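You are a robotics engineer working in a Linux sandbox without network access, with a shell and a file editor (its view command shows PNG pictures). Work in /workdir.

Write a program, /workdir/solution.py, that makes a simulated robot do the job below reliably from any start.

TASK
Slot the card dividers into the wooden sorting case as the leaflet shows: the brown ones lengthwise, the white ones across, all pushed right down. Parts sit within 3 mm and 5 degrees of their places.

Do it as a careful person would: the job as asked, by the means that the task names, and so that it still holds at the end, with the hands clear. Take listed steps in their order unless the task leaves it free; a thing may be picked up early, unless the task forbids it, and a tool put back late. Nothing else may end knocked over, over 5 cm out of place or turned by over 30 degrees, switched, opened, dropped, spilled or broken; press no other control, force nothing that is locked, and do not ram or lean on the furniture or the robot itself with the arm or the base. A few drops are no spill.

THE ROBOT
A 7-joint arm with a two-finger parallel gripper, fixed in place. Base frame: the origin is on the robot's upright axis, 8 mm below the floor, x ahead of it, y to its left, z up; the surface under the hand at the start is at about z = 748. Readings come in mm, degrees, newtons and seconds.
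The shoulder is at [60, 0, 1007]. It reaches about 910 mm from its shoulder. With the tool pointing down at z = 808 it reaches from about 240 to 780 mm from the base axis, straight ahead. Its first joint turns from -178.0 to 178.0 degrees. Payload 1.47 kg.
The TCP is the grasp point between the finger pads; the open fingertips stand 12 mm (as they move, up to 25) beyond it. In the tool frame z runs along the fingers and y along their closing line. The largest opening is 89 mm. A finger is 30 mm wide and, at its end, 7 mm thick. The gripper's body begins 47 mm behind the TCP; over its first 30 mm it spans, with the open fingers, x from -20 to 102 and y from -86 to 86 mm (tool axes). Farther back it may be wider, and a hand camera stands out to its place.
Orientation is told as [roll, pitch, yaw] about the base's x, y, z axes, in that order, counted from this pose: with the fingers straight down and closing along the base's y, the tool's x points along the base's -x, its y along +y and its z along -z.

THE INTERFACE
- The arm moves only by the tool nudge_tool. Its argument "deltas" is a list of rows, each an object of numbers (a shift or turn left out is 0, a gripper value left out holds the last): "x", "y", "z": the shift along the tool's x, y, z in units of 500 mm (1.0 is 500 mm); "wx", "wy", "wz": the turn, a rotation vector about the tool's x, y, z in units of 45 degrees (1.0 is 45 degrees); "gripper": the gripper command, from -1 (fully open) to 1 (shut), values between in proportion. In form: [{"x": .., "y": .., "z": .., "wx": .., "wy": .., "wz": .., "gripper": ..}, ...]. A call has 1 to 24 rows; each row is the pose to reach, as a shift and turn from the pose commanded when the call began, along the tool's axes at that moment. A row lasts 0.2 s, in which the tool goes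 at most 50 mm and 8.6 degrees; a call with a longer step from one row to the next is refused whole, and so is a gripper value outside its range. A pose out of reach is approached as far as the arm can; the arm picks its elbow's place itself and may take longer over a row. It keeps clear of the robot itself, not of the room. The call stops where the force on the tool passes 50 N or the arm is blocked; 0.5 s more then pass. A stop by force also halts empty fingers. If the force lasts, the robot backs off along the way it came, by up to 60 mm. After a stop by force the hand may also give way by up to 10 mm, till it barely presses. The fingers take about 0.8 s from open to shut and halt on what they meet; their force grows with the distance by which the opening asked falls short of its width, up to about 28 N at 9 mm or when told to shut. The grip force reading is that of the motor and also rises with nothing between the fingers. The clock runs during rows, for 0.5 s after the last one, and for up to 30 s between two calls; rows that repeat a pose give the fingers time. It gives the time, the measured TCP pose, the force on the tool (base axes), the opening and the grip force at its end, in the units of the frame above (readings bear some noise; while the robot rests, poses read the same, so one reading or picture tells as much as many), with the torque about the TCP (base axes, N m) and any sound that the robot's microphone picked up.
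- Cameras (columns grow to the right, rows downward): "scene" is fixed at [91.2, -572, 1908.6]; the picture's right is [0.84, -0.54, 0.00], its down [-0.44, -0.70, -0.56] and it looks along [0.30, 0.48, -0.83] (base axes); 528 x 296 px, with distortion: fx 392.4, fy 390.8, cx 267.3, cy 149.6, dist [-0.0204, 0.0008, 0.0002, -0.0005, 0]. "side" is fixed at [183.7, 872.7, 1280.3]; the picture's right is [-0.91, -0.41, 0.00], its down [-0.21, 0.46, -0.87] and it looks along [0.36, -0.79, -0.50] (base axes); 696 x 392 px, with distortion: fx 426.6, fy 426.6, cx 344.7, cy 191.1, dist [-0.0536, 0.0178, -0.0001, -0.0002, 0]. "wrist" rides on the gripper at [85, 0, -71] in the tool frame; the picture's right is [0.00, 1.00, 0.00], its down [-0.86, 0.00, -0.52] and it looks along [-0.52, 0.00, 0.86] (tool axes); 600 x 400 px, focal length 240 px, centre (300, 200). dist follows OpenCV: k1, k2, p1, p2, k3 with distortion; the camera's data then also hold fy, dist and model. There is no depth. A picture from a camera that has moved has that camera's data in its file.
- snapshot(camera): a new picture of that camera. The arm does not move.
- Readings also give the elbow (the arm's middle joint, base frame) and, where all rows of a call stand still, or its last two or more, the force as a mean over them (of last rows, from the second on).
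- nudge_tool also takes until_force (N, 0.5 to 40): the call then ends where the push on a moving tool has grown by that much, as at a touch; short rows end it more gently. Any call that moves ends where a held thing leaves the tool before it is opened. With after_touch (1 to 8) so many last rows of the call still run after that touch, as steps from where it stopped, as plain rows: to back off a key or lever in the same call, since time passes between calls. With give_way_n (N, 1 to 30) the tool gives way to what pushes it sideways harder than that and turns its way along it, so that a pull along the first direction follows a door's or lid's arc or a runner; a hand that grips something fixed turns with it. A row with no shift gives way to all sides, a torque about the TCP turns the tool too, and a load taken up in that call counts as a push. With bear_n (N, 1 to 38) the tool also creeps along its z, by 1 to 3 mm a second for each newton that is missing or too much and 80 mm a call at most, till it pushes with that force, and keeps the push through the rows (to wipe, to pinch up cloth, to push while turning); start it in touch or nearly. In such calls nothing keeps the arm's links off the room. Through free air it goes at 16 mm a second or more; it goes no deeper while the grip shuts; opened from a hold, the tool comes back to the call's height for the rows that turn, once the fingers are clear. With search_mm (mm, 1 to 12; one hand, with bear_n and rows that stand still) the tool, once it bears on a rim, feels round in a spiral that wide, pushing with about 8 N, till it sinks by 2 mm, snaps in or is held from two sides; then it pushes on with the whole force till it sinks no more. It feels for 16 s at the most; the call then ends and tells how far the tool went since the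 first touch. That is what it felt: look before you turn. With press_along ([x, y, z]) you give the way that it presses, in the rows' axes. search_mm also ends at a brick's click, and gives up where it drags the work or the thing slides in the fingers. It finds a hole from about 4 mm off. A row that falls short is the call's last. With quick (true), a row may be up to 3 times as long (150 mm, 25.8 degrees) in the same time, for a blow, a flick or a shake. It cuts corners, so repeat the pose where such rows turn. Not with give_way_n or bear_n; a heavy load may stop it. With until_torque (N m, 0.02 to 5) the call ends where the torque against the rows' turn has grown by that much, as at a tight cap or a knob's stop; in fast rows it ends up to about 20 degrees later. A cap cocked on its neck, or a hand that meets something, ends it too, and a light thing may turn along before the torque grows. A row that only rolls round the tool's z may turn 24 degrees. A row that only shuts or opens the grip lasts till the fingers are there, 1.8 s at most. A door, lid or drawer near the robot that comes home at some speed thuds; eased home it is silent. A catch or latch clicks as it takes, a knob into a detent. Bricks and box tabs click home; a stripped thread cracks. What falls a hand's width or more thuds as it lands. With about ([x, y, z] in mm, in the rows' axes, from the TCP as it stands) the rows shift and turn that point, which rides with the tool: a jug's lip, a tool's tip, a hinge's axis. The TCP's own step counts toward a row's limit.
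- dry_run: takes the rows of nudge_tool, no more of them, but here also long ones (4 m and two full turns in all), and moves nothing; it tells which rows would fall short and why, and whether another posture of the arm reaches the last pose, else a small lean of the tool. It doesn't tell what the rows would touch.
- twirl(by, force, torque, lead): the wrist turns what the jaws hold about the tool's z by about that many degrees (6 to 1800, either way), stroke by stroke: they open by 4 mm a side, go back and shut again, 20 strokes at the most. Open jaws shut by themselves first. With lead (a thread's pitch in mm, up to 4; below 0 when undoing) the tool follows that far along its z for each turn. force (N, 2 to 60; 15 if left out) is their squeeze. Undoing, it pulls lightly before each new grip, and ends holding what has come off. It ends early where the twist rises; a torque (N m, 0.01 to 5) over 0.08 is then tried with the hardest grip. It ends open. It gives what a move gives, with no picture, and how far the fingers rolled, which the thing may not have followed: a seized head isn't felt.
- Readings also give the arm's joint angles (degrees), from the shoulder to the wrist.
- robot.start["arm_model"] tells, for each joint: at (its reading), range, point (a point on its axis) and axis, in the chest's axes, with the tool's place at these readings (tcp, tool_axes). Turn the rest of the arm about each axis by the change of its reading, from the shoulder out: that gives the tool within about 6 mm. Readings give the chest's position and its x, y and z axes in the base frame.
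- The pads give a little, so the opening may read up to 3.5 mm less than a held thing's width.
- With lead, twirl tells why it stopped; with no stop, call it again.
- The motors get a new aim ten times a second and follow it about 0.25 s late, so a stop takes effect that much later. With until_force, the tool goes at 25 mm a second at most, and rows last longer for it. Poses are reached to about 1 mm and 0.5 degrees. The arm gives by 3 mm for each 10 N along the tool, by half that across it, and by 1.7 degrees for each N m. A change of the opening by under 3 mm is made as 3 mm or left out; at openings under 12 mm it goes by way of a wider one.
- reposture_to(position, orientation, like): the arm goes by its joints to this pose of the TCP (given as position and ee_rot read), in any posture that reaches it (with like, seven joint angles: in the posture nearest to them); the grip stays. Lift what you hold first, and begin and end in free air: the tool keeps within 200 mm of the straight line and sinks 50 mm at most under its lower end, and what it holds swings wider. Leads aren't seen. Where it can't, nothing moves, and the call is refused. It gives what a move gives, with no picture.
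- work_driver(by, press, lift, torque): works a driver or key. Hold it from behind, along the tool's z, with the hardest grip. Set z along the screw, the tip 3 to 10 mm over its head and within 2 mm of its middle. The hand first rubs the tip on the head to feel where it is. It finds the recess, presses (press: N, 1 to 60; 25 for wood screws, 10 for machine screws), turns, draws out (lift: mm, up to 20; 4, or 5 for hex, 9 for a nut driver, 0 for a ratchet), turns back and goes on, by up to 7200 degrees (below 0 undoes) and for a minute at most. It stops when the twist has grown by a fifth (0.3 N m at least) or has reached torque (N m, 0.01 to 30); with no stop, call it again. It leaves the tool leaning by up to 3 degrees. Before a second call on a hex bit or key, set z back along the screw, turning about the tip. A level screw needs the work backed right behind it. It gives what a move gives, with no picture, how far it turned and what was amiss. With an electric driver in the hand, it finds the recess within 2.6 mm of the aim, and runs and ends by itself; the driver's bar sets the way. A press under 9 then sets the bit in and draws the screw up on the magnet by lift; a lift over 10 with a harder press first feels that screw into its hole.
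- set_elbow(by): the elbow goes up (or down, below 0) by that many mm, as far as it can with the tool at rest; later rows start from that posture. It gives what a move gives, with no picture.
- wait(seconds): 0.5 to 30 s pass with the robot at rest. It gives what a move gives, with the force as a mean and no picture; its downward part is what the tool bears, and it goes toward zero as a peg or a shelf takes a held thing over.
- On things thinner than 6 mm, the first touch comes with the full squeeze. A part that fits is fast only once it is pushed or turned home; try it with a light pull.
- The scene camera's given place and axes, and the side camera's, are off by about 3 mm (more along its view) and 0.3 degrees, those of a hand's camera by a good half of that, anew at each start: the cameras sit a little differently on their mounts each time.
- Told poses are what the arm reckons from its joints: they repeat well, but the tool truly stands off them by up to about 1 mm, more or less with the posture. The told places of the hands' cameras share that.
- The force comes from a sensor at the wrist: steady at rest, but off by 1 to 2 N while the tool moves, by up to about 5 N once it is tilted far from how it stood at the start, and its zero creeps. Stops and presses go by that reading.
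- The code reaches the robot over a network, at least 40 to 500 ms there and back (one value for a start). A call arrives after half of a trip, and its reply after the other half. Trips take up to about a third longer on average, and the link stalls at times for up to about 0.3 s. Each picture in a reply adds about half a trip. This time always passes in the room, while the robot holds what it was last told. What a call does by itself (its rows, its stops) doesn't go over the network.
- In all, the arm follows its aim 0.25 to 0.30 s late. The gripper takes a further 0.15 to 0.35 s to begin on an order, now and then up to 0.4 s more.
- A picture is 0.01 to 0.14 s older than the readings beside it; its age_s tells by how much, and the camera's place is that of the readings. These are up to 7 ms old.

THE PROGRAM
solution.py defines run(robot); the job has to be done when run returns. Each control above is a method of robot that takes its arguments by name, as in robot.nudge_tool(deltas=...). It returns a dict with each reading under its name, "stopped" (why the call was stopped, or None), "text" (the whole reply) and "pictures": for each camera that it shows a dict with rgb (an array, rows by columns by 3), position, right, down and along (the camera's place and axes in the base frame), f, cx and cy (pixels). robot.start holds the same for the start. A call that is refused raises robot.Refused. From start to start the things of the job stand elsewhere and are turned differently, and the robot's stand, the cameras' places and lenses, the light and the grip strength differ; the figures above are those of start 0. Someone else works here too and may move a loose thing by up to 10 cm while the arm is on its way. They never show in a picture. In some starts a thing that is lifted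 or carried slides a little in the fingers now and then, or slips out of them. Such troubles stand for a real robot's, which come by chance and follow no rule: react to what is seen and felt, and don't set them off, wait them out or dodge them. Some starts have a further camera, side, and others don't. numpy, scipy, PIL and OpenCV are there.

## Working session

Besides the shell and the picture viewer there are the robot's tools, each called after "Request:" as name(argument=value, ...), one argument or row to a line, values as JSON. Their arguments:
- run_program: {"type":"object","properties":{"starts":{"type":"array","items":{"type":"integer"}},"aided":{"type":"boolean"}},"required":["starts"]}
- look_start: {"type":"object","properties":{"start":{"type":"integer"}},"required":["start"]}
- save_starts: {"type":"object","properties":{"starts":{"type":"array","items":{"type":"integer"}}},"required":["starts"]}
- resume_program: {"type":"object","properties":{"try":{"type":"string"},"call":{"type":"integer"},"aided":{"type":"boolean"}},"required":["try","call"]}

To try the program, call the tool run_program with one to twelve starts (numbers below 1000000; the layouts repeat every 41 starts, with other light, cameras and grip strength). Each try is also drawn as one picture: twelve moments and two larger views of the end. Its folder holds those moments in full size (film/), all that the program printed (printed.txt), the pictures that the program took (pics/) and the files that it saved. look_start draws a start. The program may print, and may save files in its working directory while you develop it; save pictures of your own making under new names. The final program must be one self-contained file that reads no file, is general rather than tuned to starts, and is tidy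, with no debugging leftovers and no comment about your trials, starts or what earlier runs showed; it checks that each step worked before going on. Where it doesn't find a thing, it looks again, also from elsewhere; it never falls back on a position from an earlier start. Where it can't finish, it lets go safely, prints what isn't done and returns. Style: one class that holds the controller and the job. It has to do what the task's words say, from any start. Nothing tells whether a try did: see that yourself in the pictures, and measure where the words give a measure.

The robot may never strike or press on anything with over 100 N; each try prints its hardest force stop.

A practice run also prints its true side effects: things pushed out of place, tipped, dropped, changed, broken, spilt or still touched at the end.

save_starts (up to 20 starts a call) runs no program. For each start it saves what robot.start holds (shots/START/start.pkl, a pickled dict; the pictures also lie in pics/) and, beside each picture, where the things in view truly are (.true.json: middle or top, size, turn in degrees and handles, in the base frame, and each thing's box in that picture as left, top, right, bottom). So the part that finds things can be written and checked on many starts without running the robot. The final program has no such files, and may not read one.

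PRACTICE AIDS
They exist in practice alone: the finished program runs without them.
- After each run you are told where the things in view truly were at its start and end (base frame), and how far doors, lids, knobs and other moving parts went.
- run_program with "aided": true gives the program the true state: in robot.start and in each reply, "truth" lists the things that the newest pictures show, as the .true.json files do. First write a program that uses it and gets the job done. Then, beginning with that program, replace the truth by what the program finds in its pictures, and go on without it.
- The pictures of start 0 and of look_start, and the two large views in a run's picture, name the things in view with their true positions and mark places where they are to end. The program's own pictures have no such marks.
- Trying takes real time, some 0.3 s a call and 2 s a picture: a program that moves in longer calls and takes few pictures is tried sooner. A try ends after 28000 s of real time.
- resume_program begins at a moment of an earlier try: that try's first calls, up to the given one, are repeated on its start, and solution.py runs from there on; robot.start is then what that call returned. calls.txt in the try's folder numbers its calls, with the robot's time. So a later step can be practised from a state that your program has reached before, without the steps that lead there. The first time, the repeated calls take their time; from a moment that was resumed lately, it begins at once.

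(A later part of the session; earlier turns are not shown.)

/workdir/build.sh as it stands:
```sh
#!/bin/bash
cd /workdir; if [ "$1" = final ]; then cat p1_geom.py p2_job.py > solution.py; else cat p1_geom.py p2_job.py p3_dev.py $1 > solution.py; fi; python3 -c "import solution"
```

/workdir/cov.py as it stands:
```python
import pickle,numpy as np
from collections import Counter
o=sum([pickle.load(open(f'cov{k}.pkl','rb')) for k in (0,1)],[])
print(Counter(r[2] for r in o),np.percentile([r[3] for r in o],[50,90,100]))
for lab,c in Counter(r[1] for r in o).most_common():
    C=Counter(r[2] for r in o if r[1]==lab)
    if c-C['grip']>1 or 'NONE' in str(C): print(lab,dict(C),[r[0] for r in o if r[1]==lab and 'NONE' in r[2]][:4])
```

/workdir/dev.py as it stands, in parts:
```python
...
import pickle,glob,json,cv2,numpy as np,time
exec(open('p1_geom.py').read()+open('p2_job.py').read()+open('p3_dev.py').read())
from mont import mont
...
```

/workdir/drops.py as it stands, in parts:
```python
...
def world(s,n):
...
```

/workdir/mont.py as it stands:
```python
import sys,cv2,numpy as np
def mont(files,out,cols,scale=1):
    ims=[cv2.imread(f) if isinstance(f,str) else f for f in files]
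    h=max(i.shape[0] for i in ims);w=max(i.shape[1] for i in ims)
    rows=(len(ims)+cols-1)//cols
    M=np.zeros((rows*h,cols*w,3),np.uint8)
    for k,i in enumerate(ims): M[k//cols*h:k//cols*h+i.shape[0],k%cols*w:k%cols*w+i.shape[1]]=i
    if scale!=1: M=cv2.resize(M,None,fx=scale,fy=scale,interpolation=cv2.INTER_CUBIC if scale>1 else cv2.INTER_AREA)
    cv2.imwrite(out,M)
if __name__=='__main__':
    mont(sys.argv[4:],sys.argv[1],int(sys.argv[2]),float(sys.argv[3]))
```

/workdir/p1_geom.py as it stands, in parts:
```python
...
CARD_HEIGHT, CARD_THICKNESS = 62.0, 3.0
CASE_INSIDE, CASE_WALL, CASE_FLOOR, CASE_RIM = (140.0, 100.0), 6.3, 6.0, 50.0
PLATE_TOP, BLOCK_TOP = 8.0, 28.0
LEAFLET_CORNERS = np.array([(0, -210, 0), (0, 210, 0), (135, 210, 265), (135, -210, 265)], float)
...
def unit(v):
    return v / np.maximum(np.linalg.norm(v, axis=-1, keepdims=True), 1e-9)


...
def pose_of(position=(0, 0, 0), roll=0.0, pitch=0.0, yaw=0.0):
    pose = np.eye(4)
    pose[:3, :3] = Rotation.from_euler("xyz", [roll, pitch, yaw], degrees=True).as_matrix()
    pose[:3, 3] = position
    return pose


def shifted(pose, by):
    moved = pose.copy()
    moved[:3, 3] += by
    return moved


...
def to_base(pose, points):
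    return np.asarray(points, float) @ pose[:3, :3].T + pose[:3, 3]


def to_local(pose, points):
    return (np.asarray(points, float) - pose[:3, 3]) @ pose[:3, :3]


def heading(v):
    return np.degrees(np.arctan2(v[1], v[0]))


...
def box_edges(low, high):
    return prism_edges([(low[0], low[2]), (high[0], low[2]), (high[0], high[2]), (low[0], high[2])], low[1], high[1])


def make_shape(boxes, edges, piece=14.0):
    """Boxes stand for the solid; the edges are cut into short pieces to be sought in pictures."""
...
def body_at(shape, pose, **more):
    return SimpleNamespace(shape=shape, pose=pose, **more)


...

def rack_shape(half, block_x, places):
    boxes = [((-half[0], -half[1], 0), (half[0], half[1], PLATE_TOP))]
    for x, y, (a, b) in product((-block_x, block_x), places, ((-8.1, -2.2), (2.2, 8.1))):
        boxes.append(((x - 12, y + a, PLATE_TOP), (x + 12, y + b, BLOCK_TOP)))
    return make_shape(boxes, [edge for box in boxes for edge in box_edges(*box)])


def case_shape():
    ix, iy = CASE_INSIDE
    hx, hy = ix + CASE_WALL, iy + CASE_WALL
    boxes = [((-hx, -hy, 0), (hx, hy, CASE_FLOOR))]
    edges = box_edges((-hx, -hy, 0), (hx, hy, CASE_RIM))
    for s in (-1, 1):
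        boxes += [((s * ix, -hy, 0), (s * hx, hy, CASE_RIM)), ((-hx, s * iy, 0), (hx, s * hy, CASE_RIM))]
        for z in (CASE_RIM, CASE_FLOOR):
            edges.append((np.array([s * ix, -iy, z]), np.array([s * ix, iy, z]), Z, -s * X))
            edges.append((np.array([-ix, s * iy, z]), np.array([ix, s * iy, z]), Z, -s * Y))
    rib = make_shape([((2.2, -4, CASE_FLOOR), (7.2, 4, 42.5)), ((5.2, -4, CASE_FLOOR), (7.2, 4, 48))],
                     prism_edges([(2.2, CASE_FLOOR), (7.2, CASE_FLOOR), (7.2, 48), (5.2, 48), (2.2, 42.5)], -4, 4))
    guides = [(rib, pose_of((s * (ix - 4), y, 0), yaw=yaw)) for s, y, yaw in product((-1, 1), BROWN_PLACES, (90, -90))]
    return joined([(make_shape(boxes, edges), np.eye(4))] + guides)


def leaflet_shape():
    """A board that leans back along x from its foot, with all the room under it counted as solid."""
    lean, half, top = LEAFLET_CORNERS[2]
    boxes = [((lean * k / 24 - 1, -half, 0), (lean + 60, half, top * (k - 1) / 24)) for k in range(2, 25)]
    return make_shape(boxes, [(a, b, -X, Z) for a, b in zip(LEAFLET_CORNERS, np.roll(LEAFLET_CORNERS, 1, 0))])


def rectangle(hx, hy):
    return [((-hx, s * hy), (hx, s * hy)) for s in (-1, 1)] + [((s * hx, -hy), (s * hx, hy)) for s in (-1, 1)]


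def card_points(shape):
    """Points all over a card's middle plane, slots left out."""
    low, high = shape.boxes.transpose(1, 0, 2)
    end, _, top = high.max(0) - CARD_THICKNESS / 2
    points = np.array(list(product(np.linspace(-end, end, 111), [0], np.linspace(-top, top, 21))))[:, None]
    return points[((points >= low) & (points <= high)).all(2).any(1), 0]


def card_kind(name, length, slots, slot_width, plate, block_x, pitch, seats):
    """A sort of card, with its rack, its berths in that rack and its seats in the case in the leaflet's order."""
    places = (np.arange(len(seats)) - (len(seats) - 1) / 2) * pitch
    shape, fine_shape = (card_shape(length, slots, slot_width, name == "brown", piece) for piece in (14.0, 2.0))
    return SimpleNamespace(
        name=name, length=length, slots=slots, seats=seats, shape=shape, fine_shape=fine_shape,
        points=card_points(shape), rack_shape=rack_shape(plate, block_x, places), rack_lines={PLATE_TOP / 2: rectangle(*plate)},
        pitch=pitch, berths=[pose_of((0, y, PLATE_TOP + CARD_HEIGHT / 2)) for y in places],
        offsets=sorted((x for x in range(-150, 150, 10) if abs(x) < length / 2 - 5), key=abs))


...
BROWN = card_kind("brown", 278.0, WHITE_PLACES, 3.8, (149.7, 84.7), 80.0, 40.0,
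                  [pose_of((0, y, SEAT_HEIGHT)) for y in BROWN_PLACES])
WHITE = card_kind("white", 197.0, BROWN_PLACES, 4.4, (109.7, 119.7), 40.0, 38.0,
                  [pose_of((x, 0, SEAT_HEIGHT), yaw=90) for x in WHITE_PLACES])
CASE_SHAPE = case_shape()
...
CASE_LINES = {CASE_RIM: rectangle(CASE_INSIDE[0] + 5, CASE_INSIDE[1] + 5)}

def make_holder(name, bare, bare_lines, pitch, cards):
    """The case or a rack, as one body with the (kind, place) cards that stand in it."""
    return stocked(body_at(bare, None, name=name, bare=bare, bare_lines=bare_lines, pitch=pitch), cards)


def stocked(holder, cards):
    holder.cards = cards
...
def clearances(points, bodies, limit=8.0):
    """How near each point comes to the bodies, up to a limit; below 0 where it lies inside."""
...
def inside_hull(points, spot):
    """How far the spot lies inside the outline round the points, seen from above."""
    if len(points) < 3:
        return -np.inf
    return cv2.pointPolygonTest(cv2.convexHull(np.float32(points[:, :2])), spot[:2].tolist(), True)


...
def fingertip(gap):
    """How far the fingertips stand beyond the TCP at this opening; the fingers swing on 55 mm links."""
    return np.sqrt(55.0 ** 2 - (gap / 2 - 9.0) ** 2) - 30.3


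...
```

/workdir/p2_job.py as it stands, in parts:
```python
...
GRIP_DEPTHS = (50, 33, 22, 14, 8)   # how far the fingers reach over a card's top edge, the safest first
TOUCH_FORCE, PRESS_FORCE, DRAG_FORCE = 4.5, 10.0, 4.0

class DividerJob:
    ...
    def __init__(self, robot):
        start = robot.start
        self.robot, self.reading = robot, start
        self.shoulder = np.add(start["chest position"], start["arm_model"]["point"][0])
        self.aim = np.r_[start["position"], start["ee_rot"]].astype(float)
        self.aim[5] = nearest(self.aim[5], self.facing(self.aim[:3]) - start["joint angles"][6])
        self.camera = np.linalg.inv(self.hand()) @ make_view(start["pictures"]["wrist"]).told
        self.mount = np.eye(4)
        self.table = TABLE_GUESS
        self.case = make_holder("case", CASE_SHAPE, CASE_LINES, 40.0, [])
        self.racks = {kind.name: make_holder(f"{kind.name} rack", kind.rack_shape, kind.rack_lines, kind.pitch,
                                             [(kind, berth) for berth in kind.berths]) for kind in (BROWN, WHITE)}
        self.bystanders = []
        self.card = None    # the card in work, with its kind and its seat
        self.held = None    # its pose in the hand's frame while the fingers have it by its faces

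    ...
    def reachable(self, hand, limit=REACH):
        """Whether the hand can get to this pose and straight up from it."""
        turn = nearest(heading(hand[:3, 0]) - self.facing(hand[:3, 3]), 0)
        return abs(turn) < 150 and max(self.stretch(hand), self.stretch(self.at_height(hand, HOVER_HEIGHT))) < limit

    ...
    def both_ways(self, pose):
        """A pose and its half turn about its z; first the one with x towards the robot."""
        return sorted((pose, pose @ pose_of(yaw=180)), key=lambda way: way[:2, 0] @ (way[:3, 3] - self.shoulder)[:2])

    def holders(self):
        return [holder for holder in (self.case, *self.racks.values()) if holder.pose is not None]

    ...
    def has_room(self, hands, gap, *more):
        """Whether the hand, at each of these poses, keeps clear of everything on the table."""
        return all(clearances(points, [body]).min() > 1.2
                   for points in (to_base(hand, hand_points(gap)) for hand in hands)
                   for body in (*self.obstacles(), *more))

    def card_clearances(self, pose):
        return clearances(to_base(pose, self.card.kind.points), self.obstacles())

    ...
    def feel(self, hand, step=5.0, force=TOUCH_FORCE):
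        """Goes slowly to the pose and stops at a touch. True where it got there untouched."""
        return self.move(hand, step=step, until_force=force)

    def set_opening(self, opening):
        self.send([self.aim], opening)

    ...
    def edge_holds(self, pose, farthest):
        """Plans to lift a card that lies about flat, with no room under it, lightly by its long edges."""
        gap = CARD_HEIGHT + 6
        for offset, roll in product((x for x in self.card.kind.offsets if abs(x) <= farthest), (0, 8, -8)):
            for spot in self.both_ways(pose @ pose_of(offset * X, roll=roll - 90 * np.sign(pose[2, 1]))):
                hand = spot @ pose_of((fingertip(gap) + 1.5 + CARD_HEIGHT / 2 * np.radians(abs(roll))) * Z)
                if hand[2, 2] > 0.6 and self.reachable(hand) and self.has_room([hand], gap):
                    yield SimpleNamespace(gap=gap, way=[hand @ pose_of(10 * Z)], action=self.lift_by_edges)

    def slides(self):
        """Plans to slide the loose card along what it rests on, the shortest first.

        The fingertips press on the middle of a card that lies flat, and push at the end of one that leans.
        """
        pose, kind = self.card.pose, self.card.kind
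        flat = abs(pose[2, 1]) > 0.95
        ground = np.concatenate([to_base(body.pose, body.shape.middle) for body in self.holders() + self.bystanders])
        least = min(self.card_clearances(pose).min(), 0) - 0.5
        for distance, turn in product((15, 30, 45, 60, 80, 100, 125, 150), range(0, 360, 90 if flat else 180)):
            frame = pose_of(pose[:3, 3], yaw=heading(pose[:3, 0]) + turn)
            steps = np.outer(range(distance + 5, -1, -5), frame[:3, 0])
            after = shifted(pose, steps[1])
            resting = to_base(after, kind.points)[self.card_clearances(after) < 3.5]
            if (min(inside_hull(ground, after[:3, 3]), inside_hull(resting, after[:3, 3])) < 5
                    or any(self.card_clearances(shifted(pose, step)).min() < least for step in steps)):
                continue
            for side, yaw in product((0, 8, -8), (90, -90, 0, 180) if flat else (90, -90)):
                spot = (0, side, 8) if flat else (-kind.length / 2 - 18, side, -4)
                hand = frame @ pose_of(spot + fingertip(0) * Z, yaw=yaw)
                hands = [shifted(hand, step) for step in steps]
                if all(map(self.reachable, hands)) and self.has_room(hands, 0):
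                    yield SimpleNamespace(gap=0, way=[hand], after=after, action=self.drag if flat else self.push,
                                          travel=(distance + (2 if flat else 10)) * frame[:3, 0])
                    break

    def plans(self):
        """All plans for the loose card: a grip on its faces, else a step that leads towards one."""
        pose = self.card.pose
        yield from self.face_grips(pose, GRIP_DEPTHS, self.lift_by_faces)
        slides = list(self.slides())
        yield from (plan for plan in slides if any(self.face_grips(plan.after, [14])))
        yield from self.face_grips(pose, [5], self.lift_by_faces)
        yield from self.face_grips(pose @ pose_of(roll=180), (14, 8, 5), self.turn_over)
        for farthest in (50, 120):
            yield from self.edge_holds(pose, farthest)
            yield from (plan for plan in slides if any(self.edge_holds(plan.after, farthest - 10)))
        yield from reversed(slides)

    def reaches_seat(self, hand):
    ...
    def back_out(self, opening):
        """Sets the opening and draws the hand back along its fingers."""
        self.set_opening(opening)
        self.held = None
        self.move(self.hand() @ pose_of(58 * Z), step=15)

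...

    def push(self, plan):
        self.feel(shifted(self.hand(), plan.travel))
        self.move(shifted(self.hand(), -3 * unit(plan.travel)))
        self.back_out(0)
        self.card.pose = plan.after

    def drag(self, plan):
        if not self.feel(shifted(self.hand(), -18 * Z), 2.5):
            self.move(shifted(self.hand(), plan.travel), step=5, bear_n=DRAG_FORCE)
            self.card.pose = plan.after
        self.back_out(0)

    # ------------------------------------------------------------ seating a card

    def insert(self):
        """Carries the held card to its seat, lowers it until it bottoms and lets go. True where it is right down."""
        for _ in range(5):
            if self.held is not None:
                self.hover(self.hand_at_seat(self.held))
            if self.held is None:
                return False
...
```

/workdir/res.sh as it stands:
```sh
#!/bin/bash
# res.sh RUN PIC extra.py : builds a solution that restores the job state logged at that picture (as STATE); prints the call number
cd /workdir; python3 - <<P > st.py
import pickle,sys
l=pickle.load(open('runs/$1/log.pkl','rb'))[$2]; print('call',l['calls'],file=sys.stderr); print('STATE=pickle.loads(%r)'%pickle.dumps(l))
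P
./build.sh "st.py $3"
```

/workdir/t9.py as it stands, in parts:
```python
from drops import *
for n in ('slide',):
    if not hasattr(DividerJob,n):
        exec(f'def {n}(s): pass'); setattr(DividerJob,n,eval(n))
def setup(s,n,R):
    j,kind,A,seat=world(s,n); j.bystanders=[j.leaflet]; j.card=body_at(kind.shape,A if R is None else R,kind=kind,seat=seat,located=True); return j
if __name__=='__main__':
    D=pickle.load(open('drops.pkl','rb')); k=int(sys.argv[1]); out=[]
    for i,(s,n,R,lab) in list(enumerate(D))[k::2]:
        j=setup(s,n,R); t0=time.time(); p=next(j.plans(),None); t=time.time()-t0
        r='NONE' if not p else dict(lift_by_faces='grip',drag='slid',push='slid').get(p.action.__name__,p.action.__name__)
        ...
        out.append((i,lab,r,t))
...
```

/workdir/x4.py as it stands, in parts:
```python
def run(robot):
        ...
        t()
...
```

Request:
resume_program(
  try="014_start26",
  call=213,
  aided=true,
)

```text
start 26: the program ran to its end; ended at 1077 s after 378 calls; force stops 0; side effects: none; picture: runs/019_start26/film.png
truly, at the start (base frame, mm): wooden sorting case middle [385.0, 466.0, 763.0], turned -50.0 degrees; long divider middle [114.0, 698.0, 777.0], turned 45.0 degrees; long divider middle [142.0, 670.0, 777.0], turned 45.0 degrees; long divider middle [171.0, 642.0, 777.0], turned 45.0 degrees; long divider middle [199.0, 614.0, 777.0], turned 45.0 degrees; short divider middle [477.0, 284.0, 777.0], turned 41.0 degrees; short divider middle [502.0, 255.0, 777.0], turned 41.0 degrees; short divider middle [527.0, 226.0, 777.0], turned 41.0 degrees; short divider middle [552.0, 198.0, 777.0], turned 41.0 degrees; short divider middle [576.0, 169.0, 777.0], turned 41.0 degrees; short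 divider middle [601.0, 140.0, 777.0], turned 41.0 degrees; long divider rack middle [157.0, 656.0, 752.0], turned -45.0 degrees
truly, at the end (base frame, mm): wooden sorting case middle [392.0, 461.0, 763.0], turned -49.0 degrees; long divider middle [114.0, 698.0, 777.0], turned 45.0 degrees; long divider middle [142.0, 669.0, 777.0], turned 45.0 degrees; long divider middle [229.0, 578.0, 744.0], turned 48.0 degrees; long divider middle [347.0, 420.0, 775.0], turned 131.0 degrees; short divider middle [477.0, 284.0, 777.0], turned 41.0 degrees; short divider middle [502.0, 255.0, 777.0], turned 41.0 degrees; short divider middle [527.0, 226.0, 777.0], turned 41.0 degrees; short divider middle [552.0, 198.0, 777.0], turned 41.0 degrees; short divider middle [576.0, 169.0, 777.0], turned 41.0 degrees; short divider middle [601.0, 140.0, 777.0], turned 41.0 degrees; long divider rack middle [156.0, 655.0, 752.0], turned -45.0 degrees; divider leaflet middle [620.0, 667.0, 870.0], turned -50.0 degrees
```

```bash
cd /workdir && python3 rep.py 019; ./res.sh 014_start26 51 x4.py
```

```text
019_start26 low 1 b 0.75 [7 96 -1] | edges 68.0 [0 34.2 -4.8 98 0 180] | b 0.69 [7 98 -1] | b 0.71 [7 -98 1] | drag 0 [-0.4 -31.6 -4.5 179.4 -81.9 -90] [17 0 0] | b 0.73 [7 98 0] | edges 68.0 [50 34.2 -4.8 98 0 180] | b 0.69 [7 98 -1] | b 0.71 [7 98 -1] | drag 0 [0.3 31.7 -4.3 179.4 -82.2 90] [-127 1 0] | b 0.77 [7 98 0] | b 0.73 [7 -98 0] | drag 0 [-0.2 -31.6 -4.5 179.6 -81.9 -90] [17 0 0] | b 0.71 [7 -98 0] | RuntimeError('enough') | END 1 nofollow 0call 327
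```

```bash
cd /workdir; ls runs | tail -3; grep -A11 "plan" runs/019_start26/dev.txt | head -64| cut -d' ' -f2,4- | sed 's/  */ /g' | cut -c1-130; grep CARD runs/019_start26/dev.txt
```

```text
017_start27
018_start27
019_start26
c12 plan lift_by_edges 68.0 hand [ 0. 34.2 -4.8 98. 0. 180. ] 
c13 . [] 68.0 True [228.1 583.8 135.1] [0.1 0.1 0. ] 67.5
c14 . [] 68.0 True [228. 583.7 135.1] [0.4 0.2 0. ] 67.5
c15 . ['until_force'] None True [229.3 583.1 40.4] [0.3 0.2 0. ] 67.5
c16 . ['until_force'] None True [228.9 583.5 28.6] [0.1 0.5 1.7] 68.1
c17 . [] None True [228.8 583.3 28.6] [0.3 0.3 1. ] 68.1
c18 . [] 61.0 True [228.1 583.8 30. ] [-1. 1. 2.6] 61.2
c19 . [] None True [228.5 583.1 135.9] [0.4 0.2 0. ] 60.9
c20 . [] None True [228.7 582.6 170.9] [0.1 0.3 0. ] 60.9
c22 . [] None True [307.9 554.7 169.6] [0.1 0. 0.1] 60.9
c23 . ['until_force'] None True [307.6 555. 118.5] [ 0.1 -0.2 0.1] 60.9
c24 . ['until_force'] None True [308.5 554.8 73.1] [0.1 0. 0.2] 60.9
--
c54 plan drag 0 hand [ -0.4 -31.6 -4.5 179.4 -81.9 -90. ] [17. -0. -0.]
c55 . [] 0 True [230.8 580.7 135.3] [ 0.6 0.4 -0.2] 0.0
c56 . [] 0 True [230.9 580.8 135.4] [0.4 0.2 0. ] 0.0
c57 . ['until_force'] None True [230.8 581.1 39. ] [0.4 0.1 0. ] 0.0
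c58 . ['until_force'] None False [230.9 581.5 34.4] [ 0.7 -0.1 0.8] 0.0
c59 . ['bear_n'] None True [221.7 570. 33.9] [2.5 1.4 4.4] 0.0
c60 . [] 0 True [221.7 570. 33.8] [2.4 1.2 4.4] 0.0
c61 . [] None True [219.4 568.5 89.4] [0.3 0.3 0.2] 0.0
c62 . [] None True [219.9 568.6 133.6] [0.4 0.2 0.1] 0.0
c63 . [] None True [220. 569. 199.4] [ 0.7 0.7 -0.1] 0.0
c64 . [] 89.0 True [195.9 568. 199.4] [0.4 0.3 0. ] 88.8
c65 . [] None True [195.7 568.2 199.9] [0.6 0.1 0. ] 88.8
--
c95 plan lift_by_edges 68.0 hand [ 50. 34.2 -4.8 98. 0. 180. ] 
c96 . [] 68.0 True [263. 618.1 135.2] [0.1 0.3 0.3] 68.1
c97 . [] 68.0 True [263.1 617.8 134.9] [0.5 0.2 0.3] 68.1
c98 . ['until_force'] None True [264. 618.5 41.8] [0.4 0.4 0.1] 68.1
c99 . ['until_force'] None True [264.9 617.8 28.3] [0.8 0.2 0.4] 68.1
c100 . [] None True [264.1 618.2 29.5] [0.7 0.4 0.2] 68.1
c101 . [] 61.0 True [264.1 618.2 29.4] [0.4 0.4 0.2] 60.9
c102 . [] None True [263.9 618. 134.9] [0.5 0.2 0. ] 60.9
c103 . [] None True [263.8 618.3 169.9] [0.6 0.3 0.2] 60.9
c105 . [] None True [344.9 588.8 170.4] [ 0.4 -0.2 0.6] 60.9
c106 . ['until_force'] None True [345. 588.4 120.7] [ 0.3 -0.1 0.6] 60.9
c107 . ['until_force'] None True [345.3 588.5 73.4] [ 0.2 -0.2 0.4] 60.9
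--
c210 plan drag 0 hand [ 0.3 31.7 -4.3 179.4 -82.2 90. ] [-127. 1. -0.]
c211 . [] 0 True [231.9 580.1 135.4] [ 0.3 -0.2 -0.2] 0.0
c212 . [] 0 True [231.8 579.9 135.1] [ 0.5 -0.4 -0.1] 0.0
c213 . ['until_force'] None True [231.2 580.6 38.6] [ 0.2 -0.5 0.1] 0.0
c214 . ['until_force'] None False [231.4 580.3 34.4] [ 0.6 -1. 0.8] 0.0
c215 . ['bear_n'] None True [190.2 534.2 33.6] [3. 0.6 4.3] 0.0
c216 . ['bear_n'] None True [147.5 484.7 33.2] [2.4 0.5 3.5] 0.0
c217 . [] 0 True [147.2 484.5 33.1] [1.6 0.5 4. ] 0.0
c218 . [] None True [147.1 484.4 89.2] [ 0.3 -0.5 -0.3] 0.0
c219 . [] None True [146.7 484.6 134.6] [ 0.5 -0.4 -0.1] 0.0
c220 . [] None True [146.8 484.2 199.3] [ 0.4 -0.4 -0.4] 0.0
c221 . [] 89.0 True [123.6 486.4 199.8] [ 0.5 0. -0.2] 88.8
--
c359 plan drag 0 hand [ -0.2 -31.6 -4.5 179.6 -81.9 -90. ] [17. -0. -0.]
c360 . [] 0 True [228.4 579. 135. ] [-0.1 -0.6 -0.4] 0.0
c361 . [] 0 True [228.4 578.9 135. ] [ 0. -0.7 -0.3] 0.0
c362 . ['until_force'] None True [229.7 578.4 39.1] [-0.3 -0.5 -0.4] 0.0
c363 . ['until_force'] None False [230.3 578.4 34.4] [-0.2 -1. 0.3] 0.0
c364 . ['bear_n'] None True [219.4 567.9 34.2] [2.2 1. 4. ] 0.0
c365 . [] 0 True [219.1 567.7 34.1] [1.8 0.5 4.6] 0.0
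c366 . [] None True [218.3 566.4 88.4] [ 0. -0.4 -0.3] 0.0
c367 . [] None True [218.9 566.7 133.7] [-0.3 -0.4 -0.3] 0.0
c368 . [] None True [217.9 566.4 199. ] [ 0. -0.4 -0.4] 0.0
c369 . [] 89.0 True [194.4 566.9 199.1] [ 0.2 -0.3 -0.3] 88.8
c370 . [] None True [194.6 566.9 199.2] [-0.1 -0.5 -0.4] 88.8
382 c10 p2 CARD brown 0.75 [230. 583.   7.  96.  -1.  49.] err [0. 1. 1.] 5s
437 c38 p5 CARD brown 0.69 [231. 581.   7.  98.  -1.  48.] err [ 0. -1.  1.] 4s
457 c48 p8 CARD brown 0.71 [ 231.  581.    7.  -98.    1. -132.] err [-0.  1.  1.] 9s
505 c73 p11 CARD brown 0.73 [231. 581.   7.  98.  -0.  48.] err [ 1. -1.  1.] 5s
581 c121 p14 CARD brown 0.69 [232. 580.   7.  98.  -1.  48.] err [-0. -1.  1.] 4s
600 c131 p17 CARD brown 0.71 [231. 581.   7.  98.  -1.  48.] err [-0. -1.  1.] 8s
788 c230 p20 CARD brown 0.77 [229. 579.   7.  98.  -0.  48.] err [ 0. -1.  1.] 5s
808 c240 p23 CARD brown 0.73 [ 229.  579.    7.  -98.    0. -132.] err [0. 1. 1.] 9s
1076 c378 p26 CARD brown 0.71 [ 228.  578.    7.  -98.    0. -132.] err [0. 1. 1.] 4s
```

View /workdir/runs/019_start26/film.png

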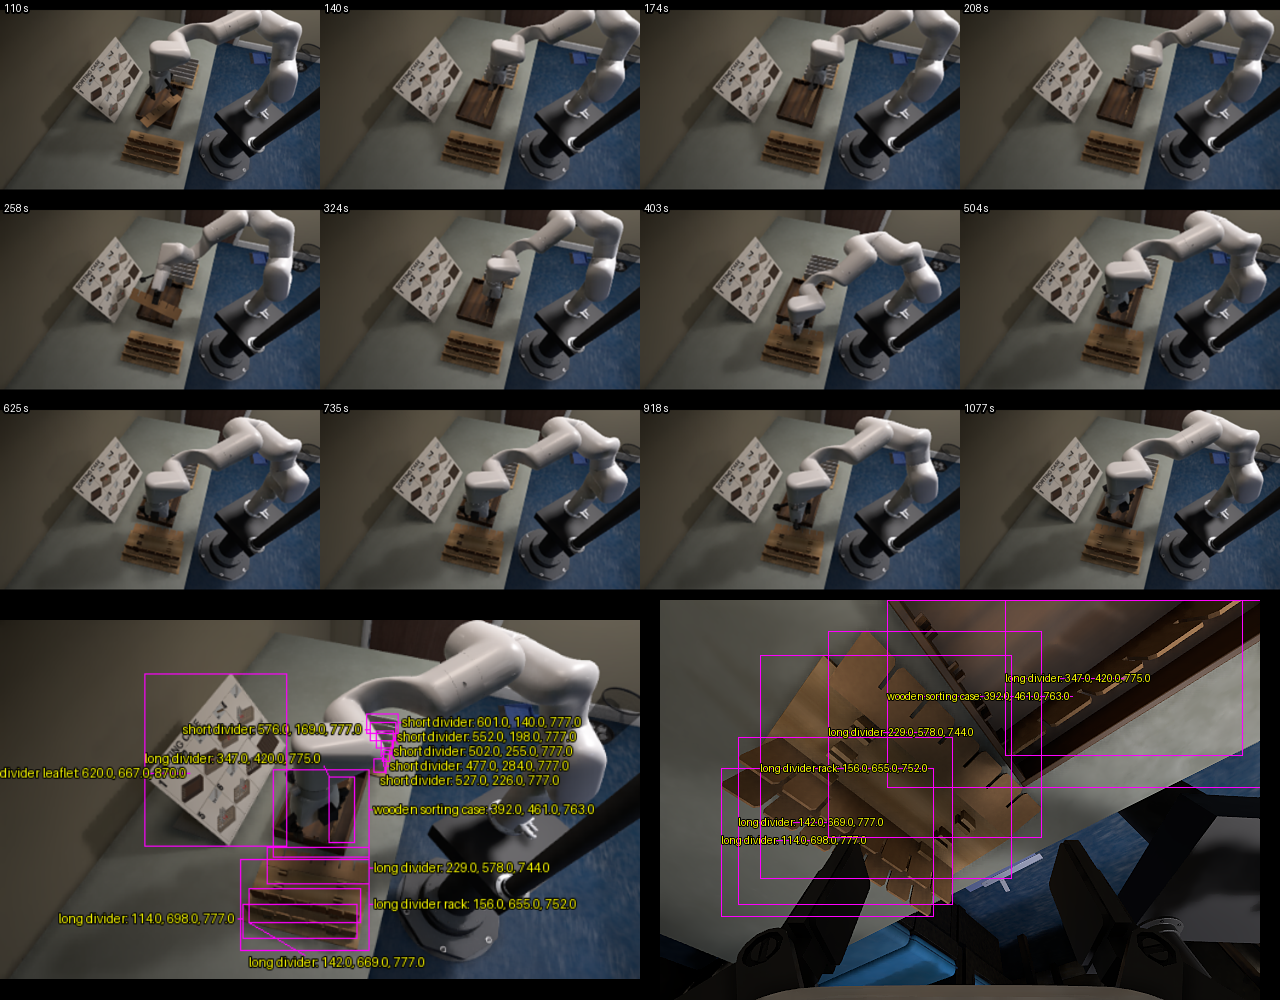

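```bash
cd /workdir && python3 - <<'P'
s=open('p2_job.py').read()
a=s.index("    def slides(self):"); b=s.index("    def plans(self):")
s=s[:a]+'''    def slides(self):
        """Plans to push the loose card along what it rests on, the shortest first; sideways only where it lies flat."""
        pose, kind = self.card.pose, self.card.kind
        rims = [kind.length / 2 * X] + [CARD_HEIGHT / 2 * Z] * bool(abs(pose[2, 1]) > 0.95)
        ground = np.concatenate([to_base(body.pose, body.shape.middle) for body in self.holders() + self.bystanders])
        least = min(self.card_clearances(pose).min(), 0) - 0.5
        for distance, rim, sign in product((15, 30, 45, 60, 80, 100, 125, 150), rims, (1, -1)):
            edge = to_base(pose, sign * rim)
            frame = pose_of(edge, yaw=heading(pose[:3, 3] - edge))
            steps = np.outer(range(distance + 5, -1, -5), frame[:3, 0])
            after = shifted(pose, steps[1])
            resting = to_base(after, kind.points)[self.card_clearances(after) < 3.5]
            if (min(inside_hull(ground, after[:3, 3]), inside_hull(resting, after[:3, 3])) < 5
                    or any(self.card_clearances(shifted(pose, step)).min() < least for step in steps)):
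                continue
            for low, side, yaw in product((4, 1, 0.5, 0, -0.5, -1), (0, 8, -8), (90, -90)):
                hand = frame @ pose_of((-13, side, fingertip(0) - low), yaw=yaw)
                hands = [shifted(hand, step) for step in steps]
                if all(map(self.reachable, hands)) and self.has_room(hands, 0):
                    yield SimpleNamespace(gap=0, way=[shifted(hand, -0.7 * Z)], after=after, action=self.push,
                                          travel=(distance + 6) * frame[:3, 0])
                    break

'''+s[b:]
a=s.index("    def drag(self, plan):"); b=s.index("    # ------------------------------------------------------------ seating a card"); s=s[:a]+s[b:]
s=s.replace("fingertip(gap) + 1.5 + CARD_HEIGHT / 2 * np.radians(abs(roll))","fingertip(gap) + 1.5 - CARD_HEIGHT / 2 * np.radians(abs(roll))")
open('p2_job.py','w').write(s)
P
./res.sh 014_start26 30 x4.py; (python3 t9.py 0 & python3 t9.py 1; wait; python3 cov.py)
```

```text
Counter({'grip': 288, 'turn_over': 35, 'slidG': 35, 'slidNONE': 16, 'slidE': 15, 'lift_by_edges': 10, 'NONE': 1}) [0.26362824 2.08922012 6.88359165]
flat rack {'grip': 40, 'slidG': 8} []
flat casecards {'grip': 25, 'turn_over': 3, 'slidG': 15} []
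lean table+case+rack {'grip': 17, 'slidG': 4, 'NONE': 1, 'slidNONE': 1} [192, 57]
flat case {'grip': 15, 'turn_over': 5, 'slidG': 1} []
under table+rack {'slidE': 3, 'turn_over': 10, 'lift_by_edges': 5, 'grip': 1, 'slidNONE': 2} [153, 391]
lean table+case {'grip': 6, 'slidG': 5} []
flat table {'slidE': 6, 'slidNONE': 4, 'lift_by_edges': 1} [45, 93, 165, 333]
flat table+rack {'slidE': 2, 'lift_by_edges': 4, 'slidNONE': 3, 'grip': 1} [272, 207, 247]
lean case+rack {'grip': 6, 'slidG': 2} []
flat table+case+rack {'slidNONE': 5, 'turn_over': 1, 'slidE': 1} [94, 176, 254, 73]
under table+case+rack {'turn_over': 2, 'slidNONE': 1, 'slidE': 2} [152]
invert table+rack {'turn_over': 4} []call 213
```

```bash
cd /workdir && cat > top.py <<'P'
from t9 import *
import cv2
D=pickle.load(open('drops.pkl','rb')); ims=[]
for i in map(int,sys.argv[1:]):
    s,n,R,lab=D[i]; j=setup(s,n,R); im=np.full((300,300,3),255,np.uint8)
    F=pose_of(R[:3,3],yaw=heading(R[:3,3])-90)
    px=lambda P:np.int32(to_local(F,P)[:,:2]*(.45,-.45)+(150,190))
    for b in j.holders()+j.bystanders:
        for lo,hi in (b.shape.boxes if b not in j.bystanders[:0] and len(b.shape.boxes)!=23 else b.shape.boxes[:1]):
            cv2.polylines(im,[px(to_base(b.pose,[(lo[0],lo[1],0),(hi[0],lo[1],0),(hi[0],hi[1],0),(lo[0],hi[1],0)]))],True,(120,120,120),1)
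    L=j.card.kind.length/2; c=px(to_base(R,[(-L,0,31),(L,0,31),(L,0,-31),(-L,0,-31)]))
    cv2.polylines(im,[c],True,(0,0,255),1); cv2.line(im,tuple(c[0].tolist()),tuple(c[1].tolist()),(255,0,0),2)
    cv2.putText(im,f'{i} {lab} z{R[2,3]-j.table:.0f}',(3,295),0,.4,(0,0,0)); ims.append(im)
while len(ims)%4: ims.append(ims[0]*0)
cv2.imwrite('m1.png',np.vstack([np.hstack(ims[k:k+4]) for k in range(0,len(ims),4)]))
P
python3 top.py 45 93 165 333 272 207 247 94 176 254 153 391
```

```text
(no output)
```

View /workdir/m1.png

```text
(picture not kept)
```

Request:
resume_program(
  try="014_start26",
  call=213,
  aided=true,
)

```text
start 26: the program ran to its end; ended at 632 s after 129 calls; force stops 0; side effects: none; picture: runs/020_start26/film.png
truly, at the start (base frame, mm): wooden sorting case middle [385.0, 466.0, 763.0], turned -50.0 degrees; long divider middle [114.0, 698.0, 777.0], turned 45.0 degrees; long divider middle [142.0, 670.0, 777.0], turned 45.0 degrees; long divider middle [171.0, 642.0, 777.0], turned 45.0 degrees; long divider middle [199.0, 614.0, 777.0], turned 45.0 degrees; short divider middle [477.0, 284.0, 777.0], turned 41.0 degrees; short divider middle [502.0, 255.0, 777.0], turned 41.0 degrees; short divider middle [527.0, 226.0, 777.0], turned 41.0 degrees; short divider middle [552.0, 198.0, 777.0], turned 41.0 degrees; short divider middle [576.0, 169.0, 777.0], turned 41.0 degrees; short divider middle [601.0, 140.0, 777.0], turned 41.0 degrees; long divider rack middle [157.0, 656.0, 752.0], turned -45.0 degrees
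truly, at the end (base frame, mm): wooden sorting case middle [392.0, 461.0, 763.0], turned -49.0 degrees; long divider middle [114.0, 698.0, 777.0], turned 45.0 degrees; long divider middle [143.0, 670.0, 777.0], turned 45.0 degrees; long divider middle [413.0, 766.0, 744.0], turned 47.0 degrees; long divider middle [347.0, 420.0, 775.0], turned 131.0 degrees; short divider middle [477.0, 284.0, 777.0], turned 41.0 degrees; short divider middle [502.0, 255.0, 777.0], turned 41.0 degrees; short divider middle [527.0, 226.0, 777.0], turned 41.0 degrees; short divider middle [552.0, 198.0, 777.0], turned 41.0 degrees; short divider middle [576.0, 169.0, 777.0], turned 41.0 degrees; short divider middle [601.0, 140.0, 777.0], turned 41.0 degrees; long divider rack middle [157.0, 656.0, 752.0], turned -45.0 degrees; divider leaflet middle [686.0, 707.0, 870.0], turned -68.0 degrees
```

```bash
cd /workdir && python3 rep.py 020; grep CARD runs/020_start26/dev.txt
```

```text
020_start26 low 1 b 0.74 [7 96 -1] | push 0 [-151.8 19.3 -2 -179.3 84 -90] [86 -1 0] | b 0.75 [7 99 -1] | push 0 [-151.8 19.2 -2.9 -179.3 81.4 -90] [156 -2 0] | b 0.75 [7 99 0] | push 0 [-152 19 -2.9 179.9 81.3 -90] [131 0 0] | b 0.74 [7 -99 -1] | b 0.74 [7 99 1] 10s | push 0 [-152.2 18.9 -3 179.4 81.1 -90] [106 1 0] | b 0.78 [6 101 0] | push 0 [-152.1 18.8 -3.5 179.6 79.3 -90] [21 0 0] | b 0.76 [6 91 2] | RuntimeError('enough') | END 1 nofollow 0
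382 c10 p2 CARD brown 0.74 [230. 583.   7.  96.  -1.  49.] err [0. 0. 2.] 5s
422 c31 p5 CARD brown 0.75 [239. 590.   7.  99.  -1.  48.] err [ 0. -1.  1.] 5s
474 c55 p8 CARD brown 0.75 [330. 675.   7.  99.   0.  46.] err [-0. -0.  1.] 5s
520 c77 p11 CARD brown 0.74 [ 336.  680.    7.  -99.   -1. -134.] err [0. 1. 0.] 5s
541 c87 p14 CARD brown 0.74 [336. 680.   7.  99.   1.  46.] err [-0. -1.  0.] 10s
586 c107 p17 CARD brown 0.78 [403. 754.   6. 101.   0.  46.] err [ 1. -0.  1.] 5s
632 c129 p20 CARD brown 0.76 [413. 766.   6.  91.   2.  47.] err [ 0. -0.  0.] 5s
```

```bash
cd /workdir && grep -E "plan|until" runs/020_start26/dev.txt | cut -d' ' -f2,4- | sed 's/  */ /g' | cut -c1-130; python3 - <<'P'
from dev import *
import pickle
l=pickle.load(open('runs/020_start26/log.pkl','rb'))[0]
for p in l['leaflet']: print(to_base(p,LEAFLET_CORNERS).round())
P
```

```text
c11 plan push 0 hand [-151.8 19.3 -2. -179.3 84. -90. ] [86. -1. 0.]
c14 . ['until_force'] None True [128.8 468.4 77.1] [0.3 0.2 0.1] 0.0
c15 . ['until_force'] None True [128.6 469. 25.2] [0.2 0.3 0.1] 0.0
c16 . ['until_force'] None False [136.5 477.7 25.3] [ 0.4 0.3 -0.4] 0.0
c34 plan push 0 hand [-151.8 19.2 -2.9 -179.3 81.4 -90. ] [156. -2. 0.]
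c37 . ['until_force'] None True [137.6 477.3 77.4] [0.4 0.3 0.1] 0.0
c38 . ['until_force'] None True [137.1 476.7 24.9] [0.2 0.4 0. ] 0.0
c39 . ['until_force'] None True [189.9 534.8 24.5] [0.1 0.1 0.1] 0.0
c40 . ['until_force'] None False [221.6 570.5 24.8] [0.5 0.3 0. ] 0.0
c58 plan push 0 hand [-152. 19. -2.9 179.9 81.3 -90. ] [131. 0. -0.]
c61 . ['until_force'] None True [224.3 565.6 25.7] [0.5 0.2 0.2] 0.0
c62 . ['until_force'] None False [231.4 572.4 25.1] [0.4 0.2 0.2] 0.0
c88 plan push 0 hand [-152.2 18.9 -3. 179.4 81.1 -90. ] [106. 1. -0.]
c91 . ['until_force'] None True [229.7 571.3 27.8] [0.4 0.3 0.4] 0.0
c92 . ['until_force'] None True [304.1 646.8 27.2] [ 0.2 -0.3 0.2] 0.0
c110 plan push 0 hand [-152.1 18.8 -3.5 179.6 79.3 -90. ] [21. 0. -0.]
c113 . ['until_force'] None True [298.5 644.8 26.7] [ 0.6 -0.1 0.4] 0.0
c114 . ['until_force'] None True [312.7 659.5 26.7] [0.3 0. 0. ] 0.0
[[ 678.  447.  750.]
 [ 405.  766.  748.]
 [ 513.  860. 1009.]
 [ 785.  540. 1011.]]
```

```bash
cd /workdir && python3 - <<'P'
s=open('p1_geom.py').read()
s=s.replace("""    return make_shape(boxes, [edge for box in boxes for edge in box_edges(*box)])
""","""    return make_shape(boxes + [footing(*half)], [edge for box in boxes for edge in box_edges(*box)])
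""")
s=s.replace("""def rack_shape(half, block_x, places):""","""def footing(hx, hy):
    \"\"\"A box under a thing that stands on the table, so that nothing is planned to pass beneath it.\"\"\"
    return (-hx, -hy, -30), (hx, hy, CASE_FLOOR)


def rack_shape(half, block_x, places):""")
s=s.replace("    boxes = [((-hx, -hy, 0), (hx, hy, CASE_FLOOR))]\n","    boxes = [footing(hx, hy)]\n")
s=s.replace("((lean * k / 24 - 1, -half, 0),","((lean * k / 24 - 1, -half, -40),")
s=s.replace("""        points=card_points(shape), rack_shape=rack_shape(plate, block_x, places), rack_lines={PLATE_TOP / 2: rectangle(*plate)},
        pitch=pitch, berths=[pose_of((0, y, PLATE_TOP + CARD_HEIGHT / 2)) for y in places],
        offsets=sorted((x for x in range(-150, 150, 10) if abs(x) < length / 2 - 5), key=abs))
""","""        points=card_points(shape), offsets=sorted((x for x in range(-150, 150, 10) if abs(x) < length / 2 - 5), key=abs),
        rack_shape=rack_shape(plate, block_x, places), rack_lines={PLATE_TOP / 2: rectangle(*plate)},
        rack_handles=[pose_of((x, y, BLOCK_TOP - 12)) for x, y in product((-block_x, block_x), places)],
        pitch=pitch, berths=[pose_of((0, y, PLATE_TOP + CARD_HEIGHT / 2)) for y in places])
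""")
s=s.replace("""

def make_holder(name, bare, bare_lines, pitch, cards):
    \"\"\"The case or a rack, as one body with the (kind, place) cards that stand in it.\"\"\"
    return stocked(body_at(bare, None, name=name, bare=bare, bare_lines=bare_lines, pitch=pitch), cards)
""","""CASE_HANDLES = [pose_of((x, s * (CASE_INSIDE[1] + CASE_WALL / 2), CASE_RIM - 12)) for x in (0, -80, 80) for s in (-1, 1)]


def make_holder(name, bare, bare_lines, handles, pitch, cards):
    \"\"\"The case or a rack, as one body with the (kind, place) cards that stand in it.\"\"\"
    holder = body_at(bare, None, name=name, bare=bare, bare_lines=bare_lines, handles=handles, pitch=pitch, aside=0 * X)
    return stocked(holder, cards)
""")
open('p1_geom.py','w').write(s)
s=open('p2_job.py').read()
s=s.replace("""make_holder("case", CASE_SHAPE, CASE_LINES, 40.0, [])
        self.racks = {kind.name: make_holder(f"{kind.name} rack", kind.rack_shape, kind.rack_lines, kind.pitch,
                                             [(kind, berth) for berth in kind.berths]) for kind in (BROWN, WHITE)}
""","""make_holder("case", CASE_SHAPE, CASE_LINES, CASE_HANDLES, 40.0, [])
        self.racks = {kind.name: make_holder(f"{kind.name} rack", kind.rack_shape, kind.rack_lines, kind.rack_handles,
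                                             kind.pitch, [(kind, berth) for berth in kind.berths])
                      for kind in (BROWN, WHITE)}
""")
s=s.replace("""    def plans(self):""","""    def clearings(self):
        \"\"\"Plans to slide the case or the rack a little away from the loose card, to make room for the fingers.\"\"\"
        gap, across = 28, unit(np.cross(self.card.pose[:3, 0], Z))
        for holder, distance in product((self.case, self.racks[self.card.kind.name]), (36, 28, 20)):
            away = across * np.sign(across @ (holder.pose - self.card.pose)[:3, 3])
            travel = distance * away - holder.aside
            others = [other for other in self.holders() + self.bystanders if other is not holder]
            if travel @ away < 15 or clearances(to_base(holder.pose, holder.shape.middle) + travel, others).min() < 1:
                continue
            for handle in holder.handles:
                for hand in self.both_ways(shifted(holder.pose @ handle, fingertip(gap) * Z)):
                    if self.reachable(hand) and self.has_room([hand, shifted(hand, 20 * Z)], gap, self.card):
                        yield SimpleNamespace(gap=gap, way=[hand], holder=holder, travel=travel, action=self.make_room)

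    def plans(self):""")
s=s.replace("""        for farthest in (50, 120):
            yield from self.edge_holds(pose, farthest)
            yield from (plan for plan in slides if any(self.edge_holds(plan.after, farthest - 10)))
        yield from reversed(slides)
""","""        yield from self.edge_holds(pose, 50)
        yield from self.clearings()
        yield from (plan for plan in slides if any(self.edge_holds(plan.after, 40)))
        yield from self.edge_holds(pose, 120)
        yield from slides
""")
s=s.replace("""    def push(self, plan):
        self.feel(shifted(self.hand(), plan.travel))
""","""    def make_room(self, plan):
        self.set_opening(0)
        self.feel(shifted(self.hand(), plan.travel), force=SLIDE_FORCE)
        travel = (self.hand() - plan.way[0])[:3, 3] * (1, 1, 0)
        plan.holder.pose, plan.holder.aside = shifted(plan.holder.pose, travel), plan.holder.aside + travel
        self.card.setbacks = -1
        self.back_out(plan.gap)

    def push(self, plan):
        self.feel(shifted(self.hand(), plan.travel), force=SLIDE_FORCE)
""")
s=s.replace("TOUCH_FORCE, PRESS_FORCE, DRAG_FORCE = 4.5, 10.0, 4.0","TOUCH_FORCE, PRESS_FORCE, SLIDE_FORCE = 4.5, 10.0, 18.0")
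open('p2_job.py','w').write(s)
P
cat > t9.py <<'P'
from drops import *
def setup(s,n,R):
    j,kind,A,seat=world(s,n); j.bystanders=[j.leaflet]; j.card=body_at(kind.shape,A if R is None else R,kind=kind,seat=seat,located=True); return j
if __name__=='__main__':
    D=pickle.load(open('drops.pkl','rb')); k=int(sys.argv[1]); out=[]
    for i,(s,n,R,lab) in list(enumerate(D))[k::2]:
        j=setup(s,n,R); t0=time.time(); r=''
        for _ in range(5):
            p=next(j.plans(),None); a=p.action.__name__ if p else 'NONE'
            if a=='push': j.card.pose=p.after; r+='p'
            elif a=='make_room': p.holder.pose=shifted(p.holder.pose,p.travel); p.holder.aside=p.holder.aside+p.travel; r+=p.holder.name[-4]
            else: break
        else: a='NONE'
        out.append((i,lab,r+dict(lift_by_faces='G',lift_by_edges='E',turn_over='T').get(a,a),time.time()-t0))
    pickle.dump(out,open(f'cov{k}.pkl','wb'))
P
grep -n "make_holder" *.py | grep -v -E "^(solution|p1_|p2_)"; ./res.sh 014_start26 30 x4.py; (python3 t9.py 0 & python3 t9.py 1; wait; python3 cov.py)
```

```text
Counter({'G': 288, 'T': 35, 'pG': 35, 'cE': 21, 'E': 9, 'crT': 3, 'cpE': 3, 'crE': 2, 'cG': 2, 'cppE': 1, 'cppppNONE': 1}) [ 0.27219379  2.80277998 15.30274105]
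lean rack {'G': 71} []
flat rack {'G': 40, 'pG': 8} []
flat casecards {'G': 25, 'T': 3, 'pG': 15} []
lean table+case+rack {'G': 17, 'pG': 4, 'cG': 2} []
flat case {'G': 15, 'T': 5, 'pG': 1} []
under table+rack {'crT': 2, 'T': 10, 'E': 5, 'G': 1, 'cE': 3} []
lean table+case {'G': 6, 'pG': 5} []
flat table {'crE': 2, 'cpE': 1, 'cppE': 1, 'cppppNONE': 1, 'cE': 5, 'E': 1} [45]
up casecards {'G': 10} []
flat table+rack {'cE': 5, 'cpE': 1, 'G': 1, 'E': 3} []
low case+casecards {'G': 10} []
up rack {'G': 9} []
low table+case {'G': 7, 'T': 1} []
lean case+rack {'G': 6, 'pG': 2} []
low case+casecards+rack {'G': 8} []
low case {'G': 7} []
flat table+case+rack {'cE': 6, 'T': 1} []
up table+case {'G': 6} []
lean case {'G': 6} []
under table+case+rack {'T': 2, 'cE': 2, 'crT': 1} []
lean case+casecards {'G': 5} []
low table+case+rack {'G': 4} []
invert table+rack {'T': 4} []
lean casecards {'G': 3} []
up case {'G': 3} []
lean case+casecards+rack {'G': 3} []
low casecards+rack {'G': 3} []
low case+rack {'G': 3} []
flat case+casecards+rack {'G': 3} []
under case {'T': 1, 'G': 1} []
flat table+casecards+rack {'T': 1, 'G': 1} []
flat table+casecards {'T': 1, 'G': 1} []
low rack {'G': 2} []
flat table+case {'cpE': 1, 'G': 1} []
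flat table+case+casecards {'G': 1, 'T': 1} []call 213
```

Request:
resume_program(
  try="014_start26",
  call=213,
  aided=true,
)

```text
start 26: the program ran to its end; ended at 621 s after 127 calls; force stops 0; side effects: none; picture: runs/021_start26/film.png
truly, at the start (base frame, mm): wooden sorting case middle [385.0, 466.0, 763.0], turned -50.0 degrees; long divider middle [114.0, 698.0, 777.0], turned 45.0 degrees; long divider middle [142.0, 670.0, 777.0], turned 45.0 degrees; long divider middle [171.0, 642.0, 777.0], turned 45.0 degrees; long divider middle [199.0, 614.0, 777.0], turned 45.0 degrees; short divider middle [477.0, 284.0, 777.0], turned 41.0 degrees; short divider middle [502.0, 255.0, 777.0], turned 41.0 degrees; short divider middle [527.0, 226.0, 777.0], turned 41.0 degrees; short divider middle [552.0, 198.0, 777.0], turned 41.0 degrees; short divider middle [576.0, 169.0, 777.0], turned 41.0 degrees; short divider middle [601.0, 140.0, 777.0], turned 41.0 degrees; long divider rack middle [157.0, 656.0, 752.0], turned -45.0 degrees
truly, at the end (base frame, mm): wooden sorting case middle [393.0, 458.0, 763.0], turned -49.0 degrees; long divider middle [88.0, 721.0, 777.0], turned 45.0 degrees; long divider middle [116.0, 693.0, 777.0], turned 45.0 degrees; long divider middle [379.0, 445.0, 775.0], turned 131.0 degrees; long divider middle [348.0, 418.0, 775.0], turned 131.0 degrees; short divider middle [477.0, 284.0, 777.0], turned 41.0 degrees; short divider middle [502.0, 255.0, 777.0], turned 41.0 degrees; short divider middle [527.0, 226.0, 777.0], turned 41.0 degrees; short divider middle [552.0, 198.0, 777.0], turned 41.0 degrees; short divider middle [576.0, 169.0, 777.0], turned 41.0 degrees; short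 divider middle [601.0, 140.0, 777.0], turned 41.0 degrees; divider leaflet middle [620.0, 667.0, 870.0], turned -50.0 degrees; short divider rack middle [539.0, 212.0, 752.0], turned -49.0 degrees; long divider rack middle [130.0, 679.0, 752.0], turned -45.0 degrees
```

```bash
cd /workdir && sed -i "s/c-C\['grip'\]>1 or //" cov.py; python3 rep.py 021
```

```text
021_start26 low 0.78 b 0.74 [7 98 -1] | make_room 28 [-76.8 27.4 -52.3 97.6 3.1 179.7] | b 0.73 [2 -91 0] | edges 68.0 [90 -30.2 0 90 0 0] | b 0.74 [2 -89 0] | edges 68.0 [110 -30.2 0 90 0 0] | b 0.79 [64 -90 -6] | faces 25 [0 27.9 22.4 0 0 0] | END 2 nofollow 0
```

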